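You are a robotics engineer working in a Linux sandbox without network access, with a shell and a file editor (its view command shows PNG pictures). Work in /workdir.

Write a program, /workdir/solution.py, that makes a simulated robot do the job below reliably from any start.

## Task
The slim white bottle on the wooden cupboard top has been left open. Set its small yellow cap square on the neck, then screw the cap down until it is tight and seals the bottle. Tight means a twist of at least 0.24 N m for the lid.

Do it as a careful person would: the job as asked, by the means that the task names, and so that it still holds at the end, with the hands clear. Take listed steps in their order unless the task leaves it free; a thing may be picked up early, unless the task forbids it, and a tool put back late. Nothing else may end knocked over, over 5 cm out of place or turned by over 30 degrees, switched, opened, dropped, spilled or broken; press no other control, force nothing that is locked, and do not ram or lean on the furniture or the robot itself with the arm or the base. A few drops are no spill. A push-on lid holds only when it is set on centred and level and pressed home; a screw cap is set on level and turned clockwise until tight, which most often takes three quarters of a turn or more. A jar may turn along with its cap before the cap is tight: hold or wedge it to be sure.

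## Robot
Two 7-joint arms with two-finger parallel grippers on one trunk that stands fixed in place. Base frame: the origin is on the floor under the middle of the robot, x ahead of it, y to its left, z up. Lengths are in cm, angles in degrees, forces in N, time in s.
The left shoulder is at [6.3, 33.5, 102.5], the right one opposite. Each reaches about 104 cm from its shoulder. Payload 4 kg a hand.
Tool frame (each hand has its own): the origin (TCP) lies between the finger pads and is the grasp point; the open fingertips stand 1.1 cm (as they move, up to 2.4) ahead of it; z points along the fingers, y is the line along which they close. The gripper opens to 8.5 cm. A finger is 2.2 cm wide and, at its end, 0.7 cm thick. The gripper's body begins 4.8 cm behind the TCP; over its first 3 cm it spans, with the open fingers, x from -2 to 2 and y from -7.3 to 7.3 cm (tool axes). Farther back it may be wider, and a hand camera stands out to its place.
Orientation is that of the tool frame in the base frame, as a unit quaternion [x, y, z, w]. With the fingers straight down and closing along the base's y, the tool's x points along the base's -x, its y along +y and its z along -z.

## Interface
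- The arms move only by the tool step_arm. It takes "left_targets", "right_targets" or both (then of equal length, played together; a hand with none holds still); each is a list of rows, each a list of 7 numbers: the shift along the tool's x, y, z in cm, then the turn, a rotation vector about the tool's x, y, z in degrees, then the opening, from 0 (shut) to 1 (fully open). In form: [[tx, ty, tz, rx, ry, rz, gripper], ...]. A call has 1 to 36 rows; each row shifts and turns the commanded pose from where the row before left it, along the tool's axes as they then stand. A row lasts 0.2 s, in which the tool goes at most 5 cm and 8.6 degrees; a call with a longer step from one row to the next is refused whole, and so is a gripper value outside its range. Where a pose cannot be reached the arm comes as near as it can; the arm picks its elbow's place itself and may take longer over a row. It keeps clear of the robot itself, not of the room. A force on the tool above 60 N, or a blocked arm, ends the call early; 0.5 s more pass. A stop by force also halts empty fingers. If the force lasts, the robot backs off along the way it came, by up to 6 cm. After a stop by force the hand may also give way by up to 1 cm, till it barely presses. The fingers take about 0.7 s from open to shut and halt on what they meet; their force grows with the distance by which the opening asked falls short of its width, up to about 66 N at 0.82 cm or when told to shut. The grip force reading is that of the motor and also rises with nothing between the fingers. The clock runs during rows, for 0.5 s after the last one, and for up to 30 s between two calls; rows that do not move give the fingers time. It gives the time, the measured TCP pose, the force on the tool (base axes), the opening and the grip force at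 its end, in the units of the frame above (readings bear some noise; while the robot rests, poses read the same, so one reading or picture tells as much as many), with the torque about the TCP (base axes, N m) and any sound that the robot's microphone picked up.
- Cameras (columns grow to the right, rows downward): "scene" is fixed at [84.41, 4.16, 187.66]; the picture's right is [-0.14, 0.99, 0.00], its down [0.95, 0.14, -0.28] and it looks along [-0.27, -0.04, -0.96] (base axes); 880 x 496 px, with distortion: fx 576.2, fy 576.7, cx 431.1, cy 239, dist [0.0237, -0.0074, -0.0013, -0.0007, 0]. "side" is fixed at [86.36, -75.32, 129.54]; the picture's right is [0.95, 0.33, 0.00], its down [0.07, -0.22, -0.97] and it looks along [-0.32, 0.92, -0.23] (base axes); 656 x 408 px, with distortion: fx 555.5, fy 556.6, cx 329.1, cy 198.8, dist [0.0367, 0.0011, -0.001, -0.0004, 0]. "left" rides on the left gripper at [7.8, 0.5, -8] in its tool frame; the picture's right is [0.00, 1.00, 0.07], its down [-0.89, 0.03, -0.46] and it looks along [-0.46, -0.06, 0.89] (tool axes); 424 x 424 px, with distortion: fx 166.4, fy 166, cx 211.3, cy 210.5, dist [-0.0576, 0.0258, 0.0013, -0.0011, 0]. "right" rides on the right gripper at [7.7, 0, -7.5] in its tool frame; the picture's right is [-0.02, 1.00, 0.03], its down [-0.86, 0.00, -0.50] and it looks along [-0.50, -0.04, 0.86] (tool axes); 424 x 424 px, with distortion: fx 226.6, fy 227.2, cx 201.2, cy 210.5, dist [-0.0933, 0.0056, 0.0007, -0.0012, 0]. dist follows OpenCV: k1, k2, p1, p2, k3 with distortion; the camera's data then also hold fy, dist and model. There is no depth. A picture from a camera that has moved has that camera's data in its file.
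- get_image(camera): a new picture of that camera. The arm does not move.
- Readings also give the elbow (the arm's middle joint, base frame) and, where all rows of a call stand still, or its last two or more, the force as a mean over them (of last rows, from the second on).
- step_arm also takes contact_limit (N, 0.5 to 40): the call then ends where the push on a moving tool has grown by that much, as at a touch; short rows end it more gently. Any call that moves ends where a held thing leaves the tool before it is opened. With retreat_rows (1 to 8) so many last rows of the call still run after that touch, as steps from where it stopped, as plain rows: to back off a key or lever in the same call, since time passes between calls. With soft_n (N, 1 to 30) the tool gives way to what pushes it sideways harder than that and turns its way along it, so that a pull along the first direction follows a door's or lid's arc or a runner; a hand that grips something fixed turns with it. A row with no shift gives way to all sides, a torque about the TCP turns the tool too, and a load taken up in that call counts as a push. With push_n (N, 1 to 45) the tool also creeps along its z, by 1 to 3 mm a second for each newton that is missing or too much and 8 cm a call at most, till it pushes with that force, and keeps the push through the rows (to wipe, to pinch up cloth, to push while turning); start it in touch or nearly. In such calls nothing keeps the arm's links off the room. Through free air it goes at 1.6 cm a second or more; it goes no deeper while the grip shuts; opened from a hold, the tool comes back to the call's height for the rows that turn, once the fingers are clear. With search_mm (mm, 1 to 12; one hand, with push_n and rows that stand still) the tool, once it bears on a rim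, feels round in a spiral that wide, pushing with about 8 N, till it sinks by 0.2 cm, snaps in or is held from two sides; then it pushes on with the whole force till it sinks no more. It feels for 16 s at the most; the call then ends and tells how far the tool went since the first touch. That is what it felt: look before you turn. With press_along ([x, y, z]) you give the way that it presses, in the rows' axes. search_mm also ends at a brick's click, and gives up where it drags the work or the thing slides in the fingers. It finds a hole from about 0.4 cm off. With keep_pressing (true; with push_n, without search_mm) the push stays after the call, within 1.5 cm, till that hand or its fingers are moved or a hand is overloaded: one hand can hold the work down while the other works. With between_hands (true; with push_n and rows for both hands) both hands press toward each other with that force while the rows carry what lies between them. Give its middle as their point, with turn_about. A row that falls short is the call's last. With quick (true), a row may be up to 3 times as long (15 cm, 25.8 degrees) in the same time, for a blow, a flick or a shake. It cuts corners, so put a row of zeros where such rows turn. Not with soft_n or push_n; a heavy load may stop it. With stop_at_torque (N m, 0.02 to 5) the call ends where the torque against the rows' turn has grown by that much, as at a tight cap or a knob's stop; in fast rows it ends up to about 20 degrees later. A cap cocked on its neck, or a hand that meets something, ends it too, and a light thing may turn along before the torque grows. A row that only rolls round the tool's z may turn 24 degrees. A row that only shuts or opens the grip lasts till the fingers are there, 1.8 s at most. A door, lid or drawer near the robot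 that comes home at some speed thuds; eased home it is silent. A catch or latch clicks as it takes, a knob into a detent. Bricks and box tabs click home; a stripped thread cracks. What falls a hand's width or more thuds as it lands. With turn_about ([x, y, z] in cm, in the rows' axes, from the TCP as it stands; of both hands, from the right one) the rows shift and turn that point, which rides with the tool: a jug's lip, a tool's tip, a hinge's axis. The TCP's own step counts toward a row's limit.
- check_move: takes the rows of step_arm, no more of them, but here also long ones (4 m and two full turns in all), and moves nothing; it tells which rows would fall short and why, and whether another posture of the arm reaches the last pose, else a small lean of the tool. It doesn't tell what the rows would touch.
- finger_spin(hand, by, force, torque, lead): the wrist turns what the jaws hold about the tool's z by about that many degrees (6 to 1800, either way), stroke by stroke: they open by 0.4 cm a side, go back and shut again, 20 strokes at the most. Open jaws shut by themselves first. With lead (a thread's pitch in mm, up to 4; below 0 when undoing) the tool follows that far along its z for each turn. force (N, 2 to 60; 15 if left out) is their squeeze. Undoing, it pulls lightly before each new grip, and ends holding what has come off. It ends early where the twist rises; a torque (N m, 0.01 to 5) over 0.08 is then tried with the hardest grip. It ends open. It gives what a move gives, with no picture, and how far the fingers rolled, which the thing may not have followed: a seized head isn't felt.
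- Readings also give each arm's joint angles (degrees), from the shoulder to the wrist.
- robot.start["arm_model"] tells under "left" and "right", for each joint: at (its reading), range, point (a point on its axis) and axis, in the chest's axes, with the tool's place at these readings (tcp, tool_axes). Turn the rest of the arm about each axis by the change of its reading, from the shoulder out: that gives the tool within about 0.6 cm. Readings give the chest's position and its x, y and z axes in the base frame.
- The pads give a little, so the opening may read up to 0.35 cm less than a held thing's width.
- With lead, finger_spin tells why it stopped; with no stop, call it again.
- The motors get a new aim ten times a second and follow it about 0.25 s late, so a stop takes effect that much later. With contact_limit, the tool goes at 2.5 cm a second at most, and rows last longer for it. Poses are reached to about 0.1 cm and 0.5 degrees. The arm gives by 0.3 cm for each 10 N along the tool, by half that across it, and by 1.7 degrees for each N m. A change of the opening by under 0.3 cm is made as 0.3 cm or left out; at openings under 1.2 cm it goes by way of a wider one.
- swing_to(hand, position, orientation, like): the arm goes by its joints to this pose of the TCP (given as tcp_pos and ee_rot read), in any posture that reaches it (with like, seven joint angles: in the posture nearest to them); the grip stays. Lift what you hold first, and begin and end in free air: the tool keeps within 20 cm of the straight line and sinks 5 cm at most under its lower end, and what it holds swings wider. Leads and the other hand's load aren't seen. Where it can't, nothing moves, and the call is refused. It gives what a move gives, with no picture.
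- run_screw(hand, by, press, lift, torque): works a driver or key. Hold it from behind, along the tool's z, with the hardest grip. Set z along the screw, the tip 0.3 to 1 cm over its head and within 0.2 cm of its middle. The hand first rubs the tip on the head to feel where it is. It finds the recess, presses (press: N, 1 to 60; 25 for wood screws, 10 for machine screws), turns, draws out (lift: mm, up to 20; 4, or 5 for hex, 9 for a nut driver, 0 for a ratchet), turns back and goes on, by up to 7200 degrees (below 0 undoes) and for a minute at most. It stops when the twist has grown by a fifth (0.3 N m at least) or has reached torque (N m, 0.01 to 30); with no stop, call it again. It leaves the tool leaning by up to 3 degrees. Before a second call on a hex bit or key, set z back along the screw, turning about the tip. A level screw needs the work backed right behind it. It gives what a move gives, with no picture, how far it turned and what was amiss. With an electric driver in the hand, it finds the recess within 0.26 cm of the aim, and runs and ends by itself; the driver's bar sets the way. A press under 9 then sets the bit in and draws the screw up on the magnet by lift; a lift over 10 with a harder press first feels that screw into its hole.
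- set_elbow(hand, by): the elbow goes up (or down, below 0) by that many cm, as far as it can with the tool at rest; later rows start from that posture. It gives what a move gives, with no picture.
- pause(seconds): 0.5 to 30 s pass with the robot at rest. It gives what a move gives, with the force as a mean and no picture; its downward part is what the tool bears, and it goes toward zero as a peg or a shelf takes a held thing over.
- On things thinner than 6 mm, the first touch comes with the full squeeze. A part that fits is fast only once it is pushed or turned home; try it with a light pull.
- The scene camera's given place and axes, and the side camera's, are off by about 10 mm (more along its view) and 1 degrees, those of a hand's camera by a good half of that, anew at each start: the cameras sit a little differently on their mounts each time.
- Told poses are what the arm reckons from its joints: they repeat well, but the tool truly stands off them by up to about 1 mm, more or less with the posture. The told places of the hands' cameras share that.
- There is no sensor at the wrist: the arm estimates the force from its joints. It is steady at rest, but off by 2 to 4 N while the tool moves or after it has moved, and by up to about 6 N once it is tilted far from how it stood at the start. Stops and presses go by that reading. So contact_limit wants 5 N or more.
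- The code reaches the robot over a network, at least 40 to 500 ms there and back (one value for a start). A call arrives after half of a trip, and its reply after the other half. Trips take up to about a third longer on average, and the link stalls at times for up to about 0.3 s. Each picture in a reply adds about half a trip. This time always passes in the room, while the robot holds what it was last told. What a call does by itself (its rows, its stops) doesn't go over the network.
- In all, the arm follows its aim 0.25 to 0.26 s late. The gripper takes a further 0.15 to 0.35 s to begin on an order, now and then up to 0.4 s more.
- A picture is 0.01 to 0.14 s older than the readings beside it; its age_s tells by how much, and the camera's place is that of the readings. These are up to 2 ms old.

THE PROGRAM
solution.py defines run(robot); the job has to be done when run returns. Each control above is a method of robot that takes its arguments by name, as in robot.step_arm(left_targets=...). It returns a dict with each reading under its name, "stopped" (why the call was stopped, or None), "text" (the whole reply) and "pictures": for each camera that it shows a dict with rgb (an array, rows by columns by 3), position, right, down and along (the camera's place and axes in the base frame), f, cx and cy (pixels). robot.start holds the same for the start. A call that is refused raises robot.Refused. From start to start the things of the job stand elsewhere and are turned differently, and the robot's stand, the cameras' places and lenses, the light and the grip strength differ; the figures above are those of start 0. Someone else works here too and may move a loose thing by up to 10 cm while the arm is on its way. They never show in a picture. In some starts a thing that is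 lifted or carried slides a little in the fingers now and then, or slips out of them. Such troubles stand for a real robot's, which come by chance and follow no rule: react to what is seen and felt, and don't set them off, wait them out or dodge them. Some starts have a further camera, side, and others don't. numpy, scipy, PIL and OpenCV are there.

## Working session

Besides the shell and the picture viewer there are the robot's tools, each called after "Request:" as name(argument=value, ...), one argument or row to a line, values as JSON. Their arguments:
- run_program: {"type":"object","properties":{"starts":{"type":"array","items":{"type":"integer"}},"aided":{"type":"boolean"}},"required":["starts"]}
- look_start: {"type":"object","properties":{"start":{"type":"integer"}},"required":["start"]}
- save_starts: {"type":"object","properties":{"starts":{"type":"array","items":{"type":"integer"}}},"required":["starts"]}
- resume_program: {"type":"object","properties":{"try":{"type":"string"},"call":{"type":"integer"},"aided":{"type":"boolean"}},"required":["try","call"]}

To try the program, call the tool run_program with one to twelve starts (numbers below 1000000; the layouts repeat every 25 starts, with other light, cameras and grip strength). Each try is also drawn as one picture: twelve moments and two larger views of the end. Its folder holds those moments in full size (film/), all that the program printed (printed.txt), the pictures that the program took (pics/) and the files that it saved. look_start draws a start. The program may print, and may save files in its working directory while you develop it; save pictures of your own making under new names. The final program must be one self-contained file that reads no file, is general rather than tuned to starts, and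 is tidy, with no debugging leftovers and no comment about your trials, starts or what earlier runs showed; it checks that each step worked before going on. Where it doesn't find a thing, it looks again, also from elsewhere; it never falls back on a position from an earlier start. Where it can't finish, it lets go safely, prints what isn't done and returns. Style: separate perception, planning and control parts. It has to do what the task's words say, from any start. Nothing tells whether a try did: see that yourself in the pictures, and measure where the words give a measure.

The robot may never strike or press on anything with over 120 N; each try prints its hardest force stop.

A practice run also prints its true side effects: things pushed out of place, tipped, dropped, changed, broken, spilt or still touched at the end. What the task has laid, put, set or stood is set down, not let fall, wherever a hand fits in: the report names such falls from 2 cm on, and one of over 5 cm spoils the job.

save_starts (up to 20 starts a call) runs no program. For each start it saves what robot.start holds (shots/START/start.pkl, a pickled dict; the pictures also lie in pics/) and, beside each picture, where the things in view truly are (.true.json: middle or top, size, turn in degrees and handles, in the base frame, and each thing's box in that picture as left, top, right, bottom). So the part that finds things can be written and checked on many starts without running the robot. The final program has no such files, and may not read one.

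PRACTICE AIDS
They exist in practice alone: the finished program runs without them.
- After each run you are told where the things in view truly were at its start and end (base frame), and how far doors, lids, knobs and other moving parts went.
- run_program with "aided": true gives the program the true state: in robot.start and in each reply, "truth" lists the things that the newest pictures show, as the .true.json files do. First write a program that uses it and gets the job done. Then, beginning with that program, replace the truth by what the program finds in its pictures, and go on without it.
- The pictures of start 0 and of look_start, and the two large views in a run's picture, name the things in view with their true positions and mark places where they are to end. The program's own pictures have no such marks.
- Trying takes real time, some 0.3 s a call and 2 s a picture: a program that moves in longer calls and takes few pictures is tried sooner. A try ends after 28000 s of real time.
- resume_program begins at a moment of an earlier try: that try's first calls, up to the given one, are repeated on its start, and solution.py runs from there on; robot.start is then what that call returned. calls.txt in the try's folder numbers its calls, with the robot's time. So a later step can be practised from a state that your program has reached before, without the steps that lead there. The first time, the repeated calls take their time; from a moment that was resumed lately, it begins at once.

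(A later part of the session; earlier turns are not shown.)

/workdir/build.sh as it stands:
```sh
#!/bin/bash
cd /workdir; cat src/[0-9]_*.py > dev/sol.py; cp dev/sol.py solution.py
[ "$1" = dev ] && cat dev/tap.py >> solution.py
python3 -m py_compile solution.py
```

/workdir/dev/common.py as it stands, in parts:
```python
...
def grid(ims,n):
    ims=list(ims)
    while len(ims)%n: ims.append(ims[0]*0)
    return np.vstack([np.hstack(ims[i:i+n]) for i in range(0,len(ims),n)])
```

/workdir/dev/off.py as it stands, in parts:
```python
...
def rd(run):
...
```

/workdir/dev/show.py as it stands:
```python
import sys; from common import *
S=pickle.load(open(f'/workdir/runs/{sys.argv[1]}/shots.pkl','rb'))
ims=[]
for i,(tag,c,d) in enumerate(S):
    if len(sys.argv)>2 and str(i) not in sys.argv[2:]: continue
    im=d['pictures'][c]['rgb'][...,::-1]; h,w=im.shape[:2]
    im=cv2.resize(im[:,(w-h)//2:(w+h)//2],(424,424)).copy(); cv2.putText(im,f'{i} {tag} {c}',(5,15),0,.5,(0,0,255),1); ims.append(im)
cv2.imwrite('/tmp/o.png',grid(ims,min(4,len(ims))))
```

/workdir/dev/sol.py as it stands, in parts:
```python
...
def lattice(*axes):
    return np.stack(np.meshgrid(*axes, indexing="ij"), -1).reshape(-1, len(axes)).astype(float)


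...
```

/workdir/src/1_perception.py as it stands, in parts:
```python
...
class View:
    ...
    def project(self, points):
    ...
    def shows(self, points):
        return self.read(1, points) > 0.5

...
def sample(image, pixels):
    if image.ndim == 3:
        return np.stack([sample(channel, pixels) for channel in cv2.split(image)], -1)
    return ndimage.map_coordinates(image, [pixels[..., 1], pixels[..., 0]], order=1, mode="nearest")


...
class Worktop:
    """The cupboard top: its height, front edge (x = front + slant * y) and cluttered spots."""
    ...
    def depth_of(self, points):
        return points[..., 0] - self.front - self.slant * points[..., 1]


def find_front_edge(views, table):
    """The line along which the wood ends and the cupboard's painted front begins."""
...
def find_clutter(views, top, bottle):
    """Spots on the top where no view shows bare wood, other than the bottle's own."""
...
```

Request:
run_program(
  starts=[3,19,21],
  aided=true,
)

```text
start 3: the program ran to its end; ended at 29 s after 19 calls; force stops 0; side effects: none; picture: runs/012_start3/film.png
truly, at the start (base frame, cm): micellar water bottle middle [56.9, -15.5, 97.7], turned -128.0 degrees; teaspoon middle [56.1, -35.9, 91.7], turned -180.0 degrees; mug middle [54.4, -45.6, 95.8], turned -80.0 degrees; lid middle [81.0, 6.0, 98.5], turned -82.0 degrees; lid middle [75.2, -10.4, 91.9], turned 65.0 degrees; lid middle [82.9, 10.8, 98.5], turned -151.0 degrees; oil dropper bottle middle [81.0, 6.0, 95.0], turned -82.0 degrees; oil dropper bottle middle [82.9, 10.8, 95.0], turned -151.0 degrees
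truly, at the end (base frame, cm): micellar water bottle middle [56.9, -15.5, 97.7], turned -128.0 degrees; lid middle [81.0, 6.0, 98.5], turned -82.0 degrees; lid middle [82.9, 10.8, 98.5], turned -151.0 degrees; oil dropper bottle middle [81.0, 6.0, 95.0], turned -82.0 degrees; oil dropper bottle middle [82.9, 10.8, 95.0], turned -151.0 degrees; scent diffuser mist key middle [84.3, 24.7, 94.7], slid to -0.0 (shut 0.0, open 0.2); mug middle [54.4, -45.6, 95.8], turned -80.0 degrees; scent diffuser lid middle [92.8, 26.7, 103.8], turned to -0.0 degrees (shut 0.0, open 80.0); teaspoon middle [56.1, -35.9, 91.7], turned -180.0 degrees; lid middle [75.2, -10.4, 91.9], turned 65.0 degrees; scent diffuser middle [91.1, 26.9, 96.2], turned -96.0 degrees; teapot lid middle [89.9, -41.6, 103.9], turned -138.0 degrees
truly, parts that move: scent diffuser mist key slides from 0 (shut) to 2 (open) mm: -0 at the start, -0 to -0 on the way, -0 at the end; scent diffuser lid turns from 0 (shut) to 80 (open) degrees: -0 at the start, -0 to -0 on the way, -0 at the end
[[39.9, 13.3, 44.4, 116.5, 63.3, -45.3, -54.2], [10.6, 13.7, -32.9, 54.3, 21.5, 93.5, 149.0]]

start 19: the program ran to its end; ended at 27 s after 19 calls; force stops 0; side effects: none; picture: runs/012_start19/film.png
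truly, at the start (base frame, cm): micellar water bottle middle [63.5, 8.9, 98.5], turned -19.0 degrees; air conditioner control warmer key middle [9.0, 56.0, 128.8], slid to -0.0 (shut 0.0, open 0.2); teaspoon middle [73.1, -20.4, 92.5], turned -157.0 degrees
truly, at the end (base frame, cm): micellar water bottle middle [63.5, 8.9, 98.5], turned -19.0 degrees; lid middle [74.4, 6.6, 92.7], turned 123.0 degrees; lid middle [87.5, 24.0, 99.3], turned -42.0 degrees; lid middle [86.0, 29.3, 99.3], turned -45.0 degrees; oil dropper bottle middle [87.5, 24.0, 95.8], turned -42.0 degrees; oil dropper bottle middle [86.0, 29.3, 95.8], turned -45.0 degrees; mug middle [76.3, -29.1, 96.6], turned -129.0 degrees; scent diffuser mist key middle [79.4, 42.2, 95.5], slid to -0.0 (shut 0.0, open 0.2); teaspoon middle [73.1, -20.4, 92.5], turned -157.0 degrees; scent diffuser lid middle [87.1, 46.2, 104.6], turned to -0.0 degrees (shut 0.0, open 80.0); scent diffuser middle [85.4, 46.0, 97.0], turned -83.0 degrees
truly, parts that move: air conditioner control warmer key slides from 0 (shut) to 2 (open) mm: -0 at the start, -0 to -0 on the way, -0 at the end; scent diffuser mist key slides from 0 (shut) to 2 (open) mm: -0 at the start, -0 to -0 on the way, -0 at the end; scent diffuser lid turns from 0 (shut) to 80 (open) degrees: -0 at the start, -0 to -0 on the way, -0 at the end
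[[39.7, 13.4, 44.4, 116.3, 63.9, -45.6, -54.4], [9.9, 14.1, -34.5, 54.0, 22.3, 93.9, 148.5]]

start 21: the program ran to its end; ended at 27 s after 19 calls; force stops 0; side effects: none; picture: runs/012_start21/film.png
truly, at the start (base frame, cm): micellar water bottle middle [72.4, 7.3, 97.4], turned 63.0 degrees; mug middle [65.5, -21.2, 95.5], turned -140.0 degrees
truly, at the end (base frame, cm): micellar water bottle middle [72.4, 7.3, 97.4], turned 63.0 degrees; lid middle [81.6, 5.3, 91.6], turned 119.0 degrees; mug middle [65.5, -21.2, 95.5], turned -140.0 degrees; teaspoon middle [72.7, -12.7, 91.4], turned 175.0 degrees; lid middle [93.0, 29.5, 98.2], turned -45.0 degrees; oil dropper bottle middle [93.0, 29.5, 94.7], turned -45.0 degrees; lid middle [94.0, 35.4, 98.2], turned -104.0 degrees; oil dropper bottle middle [94.0, 35.4, 94.7], turned -104.0 degrees; kettle lid middle [94.0, -46.4, 112.2], turned to -0.0 degrees (shut 0.0, open 82.0)
truly, parts that move: kettle lid turns from 0 (shut) to 82 (open) degrees: -0 at the start, -0 to -0 on the way, -0 at the end
[[39.7, 13.4, 44.5, 116.4, 63.6, -45.8, -54.6], [10.1, 14.1, -33.9, 54.0, 21.9, 93.9, 148.4]]
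```

```bash
cd /workdir; ./build.sh dev; grep -h "ERR\|find_front\|find_clut" runs/012*/log.txt
```

```text
  ERR fit_bottle [-0.28 -0.07  0.04]
  ERR find_bottle [-0.28 -0.07  0.04]
  = find_front_edge [52.75 -0.12] 0.1s
  = find_clutter <(264, 3)> 0.0s
  ERR fit_bottle [ 0.12 -0.19 -0.25]
  ERR find_bottle [ 0.12 -0.19 -0.25]
  = find_front_edge [57.5   0.07] 0.1s
  = find_clutter <(276, 3)> 0.0s
  ERR fit_bottle [-0.17 -0.17 -0.03]
  ERR find_bottle [-0.17 -0.17 -0.03]
  = find_front_edge [50.5   0.11] 0.1s
  = find_clutter <(324, 3)> 0.0s
```

Request:
run_program(
  starts=[0,1,21],
  aided=true,
)

```text
start 0: the program ran to its end; ended at 224 s after 128 calls; force stops 0; side effects: none; picture: runs/013_start0/film.png
truly, at the start (base frame, cm): micellar water bottle middle [87.6, -4.3, 97.8], turned -103.0 degrees; teaspoon middle [65.6, -31.9, 91.8], turned 155.0 degrees; mug middle [65.2, -46.9, 95.9], turned -147.0 degrees; lid middle [75.5, -13.3, 92.0], turned 133.0 degrees
truly, at the end (base frame, cm): micellar water bottle middle [87.6, -4.5, 97.8], turned -108.0 degrees; scent diffuser mist key middle [82.5, 28.4, 94.8], slid to -0.0 (shut 0.0, open 0.2); lid middle [87.6, -4.5, 103.9], turned -123.0 degrees; scent diffuser lid middle [90.7, 31.5, 103.9], turned to -0.0 degrees (shut 0.0, open 80.0); lid middle [95.9, 4.4, 98.6], turned -135.0 degrees; scent diffuser middle [88.9, 31.4, 96.3], turned -89.0 degrees; lid middle [97.3, 10.2, 98.6], turned -130.0 degrees; oil dropper bottle middle [95.9, 4.4, 95.1], turned -135.0 degrees; oil dropper bottle middle [97.3, 10.2, 95.1], turned -130.0 degrees; teaspoon middle [65.6, -31.9, 91.8], turned 155.0 degrees
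truly, parts that move: scent diffuser mist key slides from 0 (shut) to 2 (open) mm: -0 at the start, -0 to -0 on the way, -0 at the end; scent diffuser lid turns from 0 (shut) to 80 (open) degrees: -0 at the start, -0 to -0 on the way, -0 at the end
The cap is tight: 0.80 N m after 272 degrees.

start 1: the program ran to its end; ended at 240 s after 127 calls; force stops 0; side effects: teaspoon was pushed out of place; picture: runs/013_start1/film.png
truly, at the start (base frame, cm): micellar water bottle middle [60.0, 2.9, 97.8], turned 115.0 degrees; teaspoon middle [69.5, -26.4, 91.8], turned 162.0 degrees; lid middle [71.6, -1.7, 92.0], turned 58.0 degrees; mug middle [64.4, -42.0, 95.9], turned -63.0 degrees
truly, at the end (base frame, cm): micellar water bottle middle [59.9, 2.9, 97.8], turned 115.0 degrees; lid middle [59.9, 2.9, 103.9], turned 148.0 degrees; lid middle [86.5, 16.7, 98.6], turned -57.0 degrees; lid middle [87.3, 23.2, 98.6], turned -123.0 degrees; oil dropper bottle middle [86.5, 16.7, 95.1], turned -57.0 degrees; oil dropper bottle middle [87.3, 23.2, 95.1], turned -123.0 degrees; scent diffuser mist key middle [81.6, 35.9, 94.8], slid to -0.0 (shut 0.0, open 0.2); scent diffuser lid middle [89.5, 39.5, 103.9], turned to -0.0 degrees (shut 0.0, open 80.0); scent diffuser middle [87.8, 39.3, 96.3], turned -86.0 degrees; teaspoon middle [70.4, -23.6, 91.8], turned -153.0 degrees
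truly, parts that move: scent diffuser mist key slides from 0 (shut) to 2 (open) mm: -0 at the start, -0 to -0 on the way, -0 at the end; scent diffuser lid turns from 0 (shut) to 80 (open) degrees: -0 at the start, -0 to -0 on the way, -0 at the end
CHEAT find_cap None [71.6 -1.7 92. ]
CHEAT find_cap None [71.6 -1.7 92. ]
The cap is tight: 0.68 N m after 272 degrees.

start 21: the program ran to its end; ended at 235 s after 135 calls; force stops 0; side effects: none; picture: runs/013_start21/film.png
truly, at the start (base frame, cm): micellar water bottle middle [72.4, 7.3, 97.4], turned 63.0 degrees; mug middle [65.5, -21.2, 95.5], turned -140.0 degrees
truly, at the end (base frame, cm): micellar water bottle middle [72.2, 7.4, 97.4], turned 67.0 degrees; lid middle [72.2, 7.4, 103.5], turned -153.0 degrees; teaspoon middle [72.7, -12.7, 91.4], turned 175.0 degrees; lid middle [93.0, 29.5, 98.2], turned -45.0 degrees; mug middle [65.5, -21.2, 95.5], turned -140.0 degrees; oil dropper bottle middle [93.0, 29.5, 94.7], turned -45.0 degrees; lid middle [94.0, 35.4, 98.2], turned -104.0 degrees; oil dropper bottle middle [94.0, 35.4, 94.7], turned -104.0 degrees
truly, parts that move: kettle lid turns from 0 (shut) to 82 (open) degrees: -0 at the start, -0 to -0 on the way, -0 at the end; scent diffuser mist key slides from 0 (shut) to 2 (open) mm: -0 at the start, -0 to -0 on the way, -0 at the end
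The cap is tight: 0.76 N m after 275 degrees.
```

```bash
cd /workdir; cat runs/013_start1/log.txt | grep -v 'fit_outline\|= fit_bottle\|= find_cap\|>> sight' | cut -c1-190 | sed -n '/>> close_bottle/,$p'; cd dev; python3 show.py 013_start1 4 5 6 11 12 13 14 15 16 17 18 19
```

```text
>> close_bottle
>> seek_cap
 #35 R 55.7 [49.85, -12.02, 128.01] F [-0.8, 1.5, 0.4] w 8.53 0.1 q67 [93.0, 148.6] ey -32.09
 #37 shot 11 right ('mic', [60.0, 2.9, 97.8], 115.0, 0) ('lid', [71.6, -1.7, 92.0], 58.0, 0)
  ERR find_cap [-0.67 -0.01 -0.05]
  = plan_stand [ 62.   -30.    91.05] 0.1s
>> stand_bottle_at
>> carry_bottle
 #38 L 58.9 [60.0, 2.89, 99.13] F [2.1, -0.4, -2.9] w 4.28 43.0 q67 [-91.1, -24.1] ey 16.3
  = plan_route ([ 62.   -30.    91.05]) 0.0s
 #39 L 72.8 [62.0, -30.04, 99.36] F [2.4, 1.3, -3.1] w 4.28 43.1 q67 [-53.7, -30.8] ey 4.61
 #40 L 75.6 [62.02, -30.03, 98.53] F [1.6, 0.6, -0.2] w 4.28 43.5 q67 [-54.4, -30.2] ey 4.4
>> regrip_bottle
 #41 L 77.3 [62.02, -30.07, 98.42] F [1.3, 0.8, -1.4] w 8.53 0.0 q67 [-54.3, -30.2] ey 4.4
 #43 shot 12 left ('mic', [62.1, -30.1, 97.8], 105.0, 0) ('lid', [71.6, -1.7, 92.0], 58.0, 0)
  ERR fit_bottle [-0.06 -0.09 -0.11]
>> grip_bottle
 #44 L 80.0 [62.04, -30.21, 98.53] F [0.6, 0.8, -2.0] w 8.53 0.0 q67 [-54.1, -30.5] ey 4.39
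 #45 L 81.8 [62.04, -30.19, 98.51] F [0.5, 0.9, -1.8] w 4.36 16.8 q67 [-54.2, -30.5] ey 4.4
 #46 L 83.2 [62.03, -30.19, 98.51] F [0.4, 1.0, -1.7] w 4.28 44.3 q67 [-54.2, -30.5] ey 4.41
>> take_cap
 #47 R 84.9 [49.87, -12.06, 128.02] F [-0.7, 1.7, 0.3] w 5.24 0.2 q67 [93.0, 148.6] ey -32.09
 #48 R 87.5 [62.6, -1.04, 114.94] F [-0.9, 2.2, 0.6] w 5.24 0.2 q67 [93.9, 135.7] ey -21.01
 #50 shot 13 right ('mic', [62.1, -30.2, 97.8], 105.0, 0) ('lid', [71.6, -1.7, 92.0], 58.0, 0)
  ERR find_cap [-0.39  0.08 -0.06]
 #51 R 91.1 [67.01, -1.42, 104.03] F [-0.9, 1.5, -0.5] w 5.24 0.1 q67 [77.6, 132.5] ey -22.1
 #53 shot 14 right ('mic', [62.0, -30.1, 97.8], 105.0, 0) ('lid', [71.6, -1.7, 92.0], 58.0, 0)
  ERR find_cap [-0.22  0.09 -0.06]
 #54 R 94.1 [69.67, -1.5, 97.08] F [-0.7, 1.3, 1.2] w 5.24 0.0 q67 [69.3, 131.1] ey -21.9
 #56 shot 15 right ('mic', [62.0, -30.1, 97.8], 105.0, 0) ('lid', [71.6, -1.7, 92.0], 58.0, 0)
  ERR find_cap None
 #57 R 97.8 [71.08, -1.71, 94.37] F [-2.3, 2.8, 0.4] w 5.24 0.0 q67 [67.1, 131.3] ey -21.58
 #58 R 101.8 [71.09, -1.71, 93.41] F [-1.1, 2.0, 2.5] w 5.24 0.1 q67 [65.8, 130.8] ey -21.6 stopped in row 16 (right hand): the force on the tool changed by as much as was asked; the command
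 #59 R 102.9 [71.0, -1.63, 93.99] F [-1.6, 2.4, -0.8] w 5.24 0.1 q67 [66.5, 131.0] ey -21.59
 #61 shot 16 right ('mic', [62.0, -30.1, 97.8], 105.0, 0) ('lid', [71.6, -1.7, 92.0], 58.0, 0)
  ERR find_cap None
 #62 R 105.5 [70.99, -1.63, 94.02] F [-1.2, 1.6, -1.3] w 5.24 0.1 q67 [66.7, 130.6] ey -21.52
 #63 R 108.0 [71.01, -1.64, 94.01] F [-0.8, 1.5, -1.2] w 2.76 43.8 q67 [66.7, 130.6] ey -21.52
  = take_cap ([ 0.13 -0.02  2.09] [-0.34  0.   -0.94]) 0.2s
>> seat_cap
 #64 R 112.2 [65.41, -1.12, 109.1] F [0.3, 1.7, -1.4] w 2.76 43.4 q67 [84.7, 133.9] ey -21.6
 #65 R 118.9 [61.55, -30.05, 109.38] F [-2.3, 2.1, -0.6] w 2.76 43.8 q67 [66.4, 150.1] ey -37.11
 #67 shot 17 left ('mic', [62.0, -30.1, 97.8], 105.0, 0) ('lid', [62.0, -30.2, 107.4], 48.0, 2)
 #69 shot 18 right ('mic', [62.0, -30.1, 97.8], 105.0, 0) ('lid', [62.0, -30.2, 107.4], 48.0, 2)
  = measure_mouth [ 61.82 -30.02 103.7 ] 0.3s
  = measure_cap ([ 61.79 -30.08 107.47] [ 0.01 -0.    1.  ]) 0.1s
 #70 R 124.3 [61.54, -29.96, 107.74] F [-1.2, 1.6, -0.3] w 2.76 43.4 q67 [63.2, 148.9] ey -37.12
 #71 R 129.6 [61.61, -29.99, 106.13] F [-2.5, 1.8, 0.1] w 2.76 43.3 q67 [60.1, 148.0] ey -37.09 stopped in row 22 (right hand): the force on the tool changed by as much as was asked; the com
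 #72 R 131.3 [61.61, -29.98, 106.13] F [-2.1, 2.2, -0.3] w 4.44 0.4 q67 [60.2, 148.0] ey -37.09
>> screw_cap
 #73 R 132.9 [61.87, -30.05, 106.19] F [-1.3, 1.8, 1.0] w 4.44 0.1 q67 [92.0, 155.6] ey -37.91
>> inspect_cap
 #75 shot 19 left ('mic', [62.1, -30.1, 97.8], 106.0, 1) ('lid', [62.1, -30.1, 104.2], 48.0, 1)
 #77 shot 20 right ('mic', [62.1, -30.1, 97.8], 106.0, 1) ('lid', [62.1, -30.1, 104.2], 48.0, 1)
  = measure_cap ([ 61.91 -30.05 104.3 ] [ 0.01 -0.    1.  ]) 0.1s
 #78 R 137.3 [61.95, -29.95, 106.21] F [-0.2, 1.5, 1.5] w 4.44 0.0 q67 [92.7, 155.4] ey -37.71
 #79 R 138.3 [61.88, -30.07, 106.19] F [-1.2, 1.6, 0.5] w 4.44 0.1 q67 [93.1, 155.7] ey -37.82
  = twist -0.13 0.0s
 #81 R 141.5 [61.89, -30.07, 106.2] F [-1.0, 1.8, 0.1] w 2.76 68.3 q67 [93.1, 155.7] ey -37.82
 #82 R 145.1 [61.9, -30.02, 106.16] F [-1.1, 2.5, 4.7] w 2.76 68.0 q67 [91.9, 127.6] ey -36.71
  = twist 0.01 0.0s
 #84 R 149.5 [61.96, -29.97, 106.12] F [-1.3, 3.2, 4.4] w 2.76 68.6 q67 [91.3, 100.0] ey -35.52
  = twist -0.09 0.0s
 #86 R 154.3 [61.97, -29.99, 106.08] F [3.3, 2.3, 4.7] w 2.76 68.3 q67 [90.7, 72.5] ey -34.31
  = twist -0.00 0.0s
 #88 R 158.8 [62.03, -30.02, 106.04] F [4.2, 3.0, 6.1] w 2.76 68.3 q67 [90.7, 44.7] ey -33.11
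  = twist -0.02 0.0s
 #90 R 163.2 [62.1, -30.07, 106.01] F [3.7, 1.3, 6.4] w 2.76 68.0 q67 [90.5, 16.9] ey -31.89
  = twist -0.01 0.0s
 #92 R 167.7 [62.03, -30.17, 105.97] F [3.6, 0.6, 5.6] w 2.76 68.2 q67 [90.2, -10.9] ey -30.71
  = twist 0.03 0.0s
 #94 R 172.1 [62.07, -30.25, 105.94] F [3.3, -0.8, 6.2] w 2.76 67.8 q67 [90.9, -38.8] ey -29.5
  = twist 0.04 0.0s
 #96 R 176.6 [62.04, -30.26, 105.91] F [2.5, -0.2, 4.7] w 2.76 67.9 q67 [91.2, -66.6] ey -28.3
  = twist 0.10 0.0s
 #98 R 181.9 [62.03, -30.21, 105.87] F [0.4, 0.4, 0.6] w 2.76 68.4 q67 [91.8, -90.3] ey -27.21 stopped in row 11 (right hand): the torque grew by the amount asked; the commanded pose is now 
  = twist -0.08 0.0s
 #100 R 184.2 [61.98, -30.24, 105.87] F [-1.1, -0.1, 1.1] w 2.76 68.2 q67 [91.9, -91.2] ey -27.21
  = twist 0.28 0.0s
 #102 R 186.4 [61.98, -30.23, 105.87] F [-1.2, 1.0, 0.5] w 2.76 68.4 q67 [92.0, -92.7] ey -27.1
  = twist 0.20 0.0s
 #104 R 188.7 [61.98, -30.23, 105.87] F [-0.5, 1.6, 0.2] w 2.76 68.4 q67 [92.0, -94.2] ey -27.1
  = twist 0.17 0.0s
 #106 R 190.9 [61.98, -30.23, 105.88] F [-1.4, 0.8, 0.8] w 2.76 67.8 q67 [92.1, -95.1] ey -27.02
  = twist 0.42 0.0s
 #108 R 193.2 [61.96, -30.23, 105.88] F [-0.7, -0.3, 1.3] w 2.76 67.5 q67 [92.1, -96.0] ey -27.01
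  = twist 0.68 0.0s
>> unwind
 #110 R 196.0 [61.99, -30.24, 105.89] F [-0.6, 0.5, 0.0] w 4.4 0.0 q67 [92.1, -97.4] ey -26.9
 #111 R 201.2 [62.03, -30.26, 105.9] F [-0.6, 1.4, -0.1] w 4.4 0.0 q67 [97.1, 144.0] ey -43.41
>> inspect_cap
 #113 shot 21 left ('mic', [62.0, -30.1, 97.8], 105.0, 0) ('lid', [62.0, -30.1, 103.9], 138.0, 0)
 #115 shot 22 right ('mic', [62.0, -30.1, 97.8], 105.0, 0) ('lid', [62.0, -30.1, 103.9], 138.0, 0)
  = measure_cap ([ 61.84 -29.98 103.99] [ 0.01 -0.    1.  ]) 0.1s
>> clear_right_hand
>> unwind
 #116 R 205.9 [62.02, -30.27, 105.89] F [-1.0, 1.1, 1.5] w 4.4 0.1 q67 [97.1, 143.7] ey -43.3
 #117 R 207.5 [61.95, -30.2, 106.86] F [-0.4, 1.6, 0.4] w 4.4 0.1 q67 [70.5, 134.3] ey -44.21
 #118 R 209.5 [58.99, -29.63, 115.3] F [-1.3, 0.0, -0.7] w 4.4 0.1 q67 [81.6, 139.1] ey -42.7
 #119 R 212.3 [50.05, -11.96, 127.82] F [-0.9, 2.1, -0.7] w 4.4 0.0 q67 [99.2, 139.2] ey -35.09
>> return_bottle
>> carry_bottle
 #120 L 213.7 [61.99, -30.09, 99.22] F [1.6, 1.8, -3.5] w 4.28 43.9 q67 [-54.0, -30.5] ey 4.8
  = plan_route ([59.99  2.82 91.04]) 0.0s
 #121 L 227.6 [59.91, 2.76, 99.16] F [1.4, 0.4, -2.3] w 4.28 44.1 q67 [-90.4, -23.2] ey 16.6
 #122 L 230.1 [59.97, 2.85, 98.49] F [0.1, 1.6, 1.4] w 4.28 43.5 q67 [-91.8, -22.5] ey 16.51
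>> withdraw
 #123 L 231.8 [59.93, 2.85, 98.4] F [1.4, 1.0, -1.3] w 8.53 0.0 q67 [-91.5, -22.5] ey 16.51
 #124 L 233.6 [57.34, 5.85, 98.9] F [1.6, 1.6, -1.8] w 8.53 0.1 q67 [-97.0, -20.1] ey 18.1
 #125 L 235.6 [55.32, 8.23, 103.39] F [1.4, -0.7, -2.6] w 8.53 0.0 q67 [-94.1, -21.6] ey 21.2
 #126 L 237.9 [54.69, 8.92, 110.37] F [2.9, 0.8, -2.7] w 8.53 0.0 q67 [-83.1, -30.0] ey 24.0
 #127 L 239.9 [64.12, 14.02, 117.03] F [2.9, 0.0, -1.8] w 8.53 0.0 q67 [-45.5, -55.0] ey 27.51
```

View /tmp/o.png

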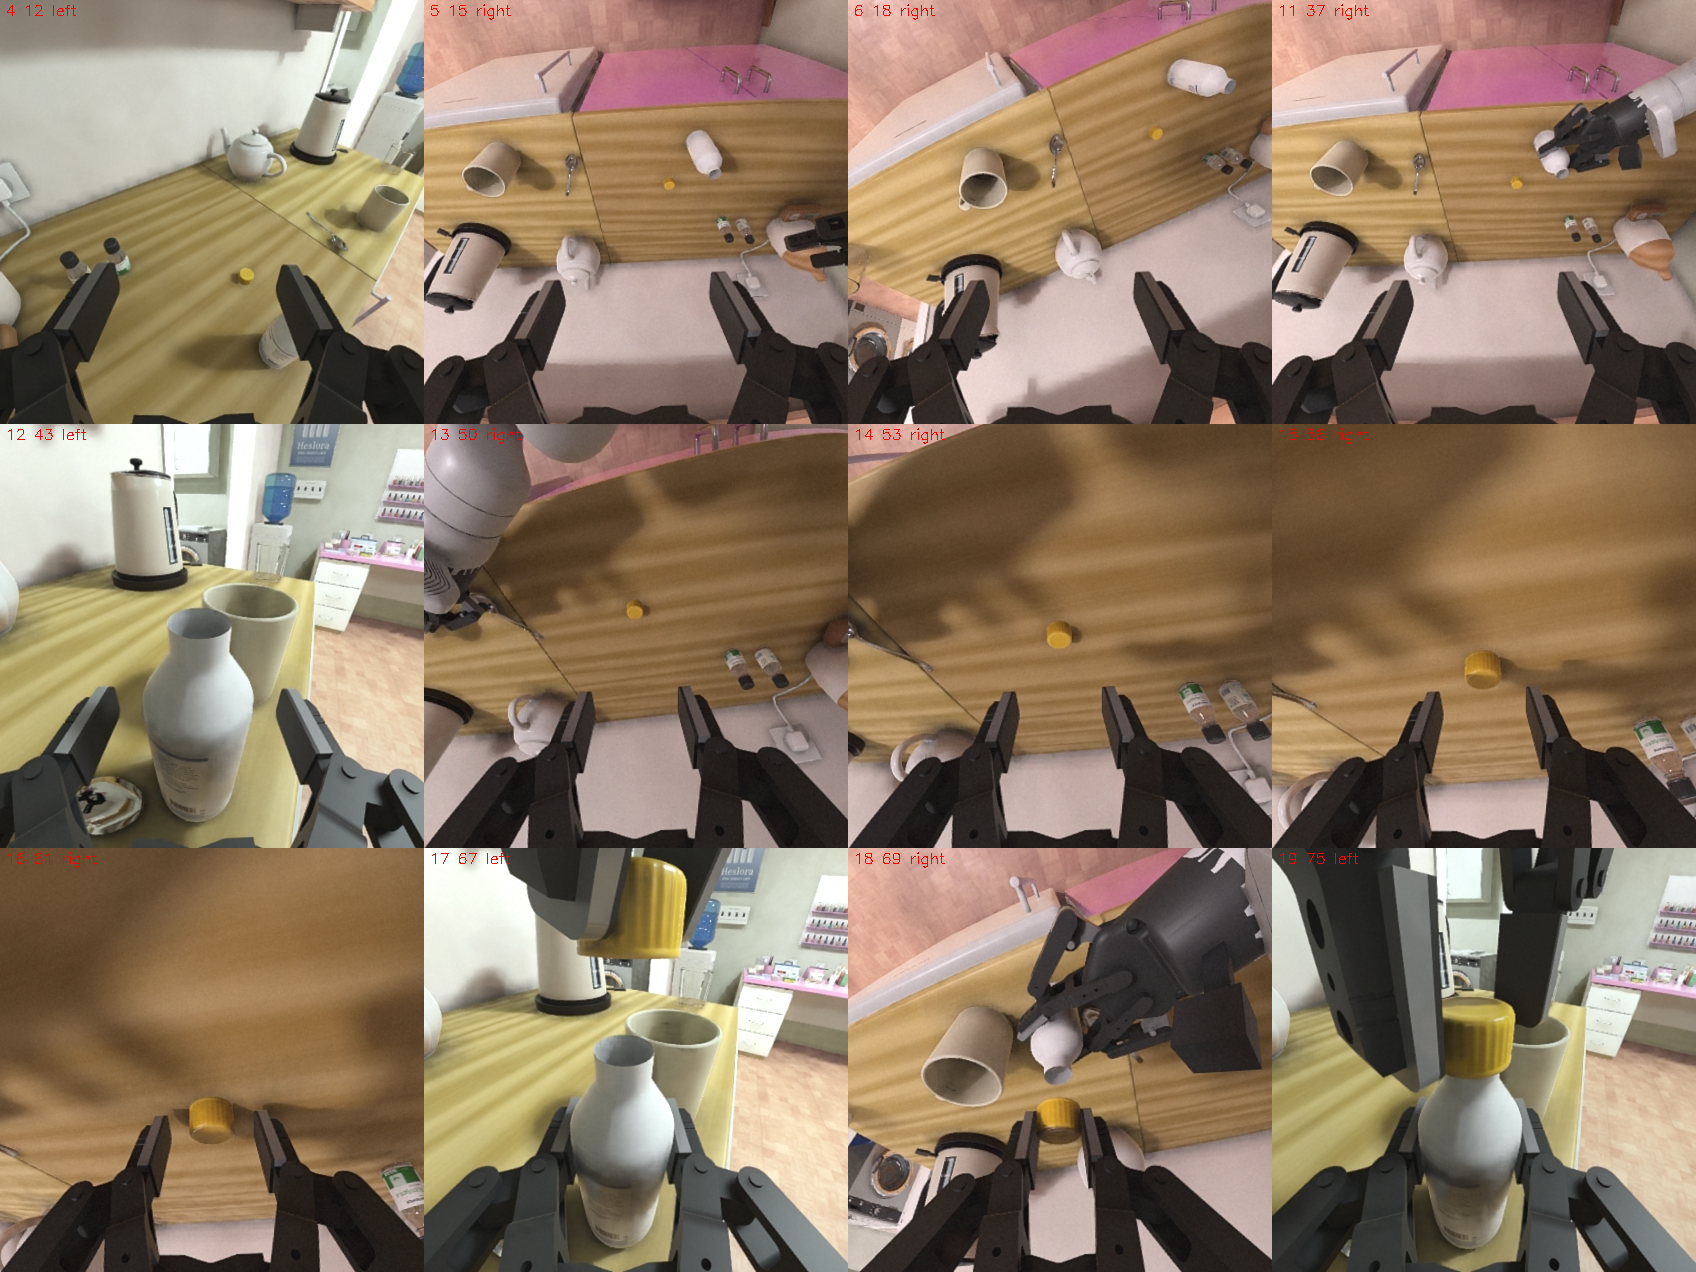

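```bash
cd /workdir/dev; cat > t2.py <<'E'
from off import *
ims=[]
for r in ('013_start0','013_start1','013_start21','012_start3','012_start19'):
    V=rd(r); z=V[4].foot[2]
    xs,ys=np.arange(104,44,-.25),np.arange(40,-50,-.25)
    P=lattice(xs,ys,[z+.5]).reshape(len(xs),len(ys),3)
    for v in V[4:7]:
        ims.append((sample(v.rgb,v.project(P))*v.shows(P)[...,None])[...,::-1].astype(np.uint8))
    top=Worktop(z,*find_front_edge(V[5:7],z),None); cl=find_clutter(V[4:7],top,V[4].foot)
    im=ims[-2].copy()
    for c in cl: cv2.circle(im,(int((40-c[1])*4),int((104-c[0])*4)),1,(0,0,255),-1)
    im[abs(top.depth_of(P))<.15]=(255,0,0); ims.append(im)
cv2.imwrite('/tmp/o.png',grid(ims,4))
E
python3 t2.py
```

```text
(no output)
```

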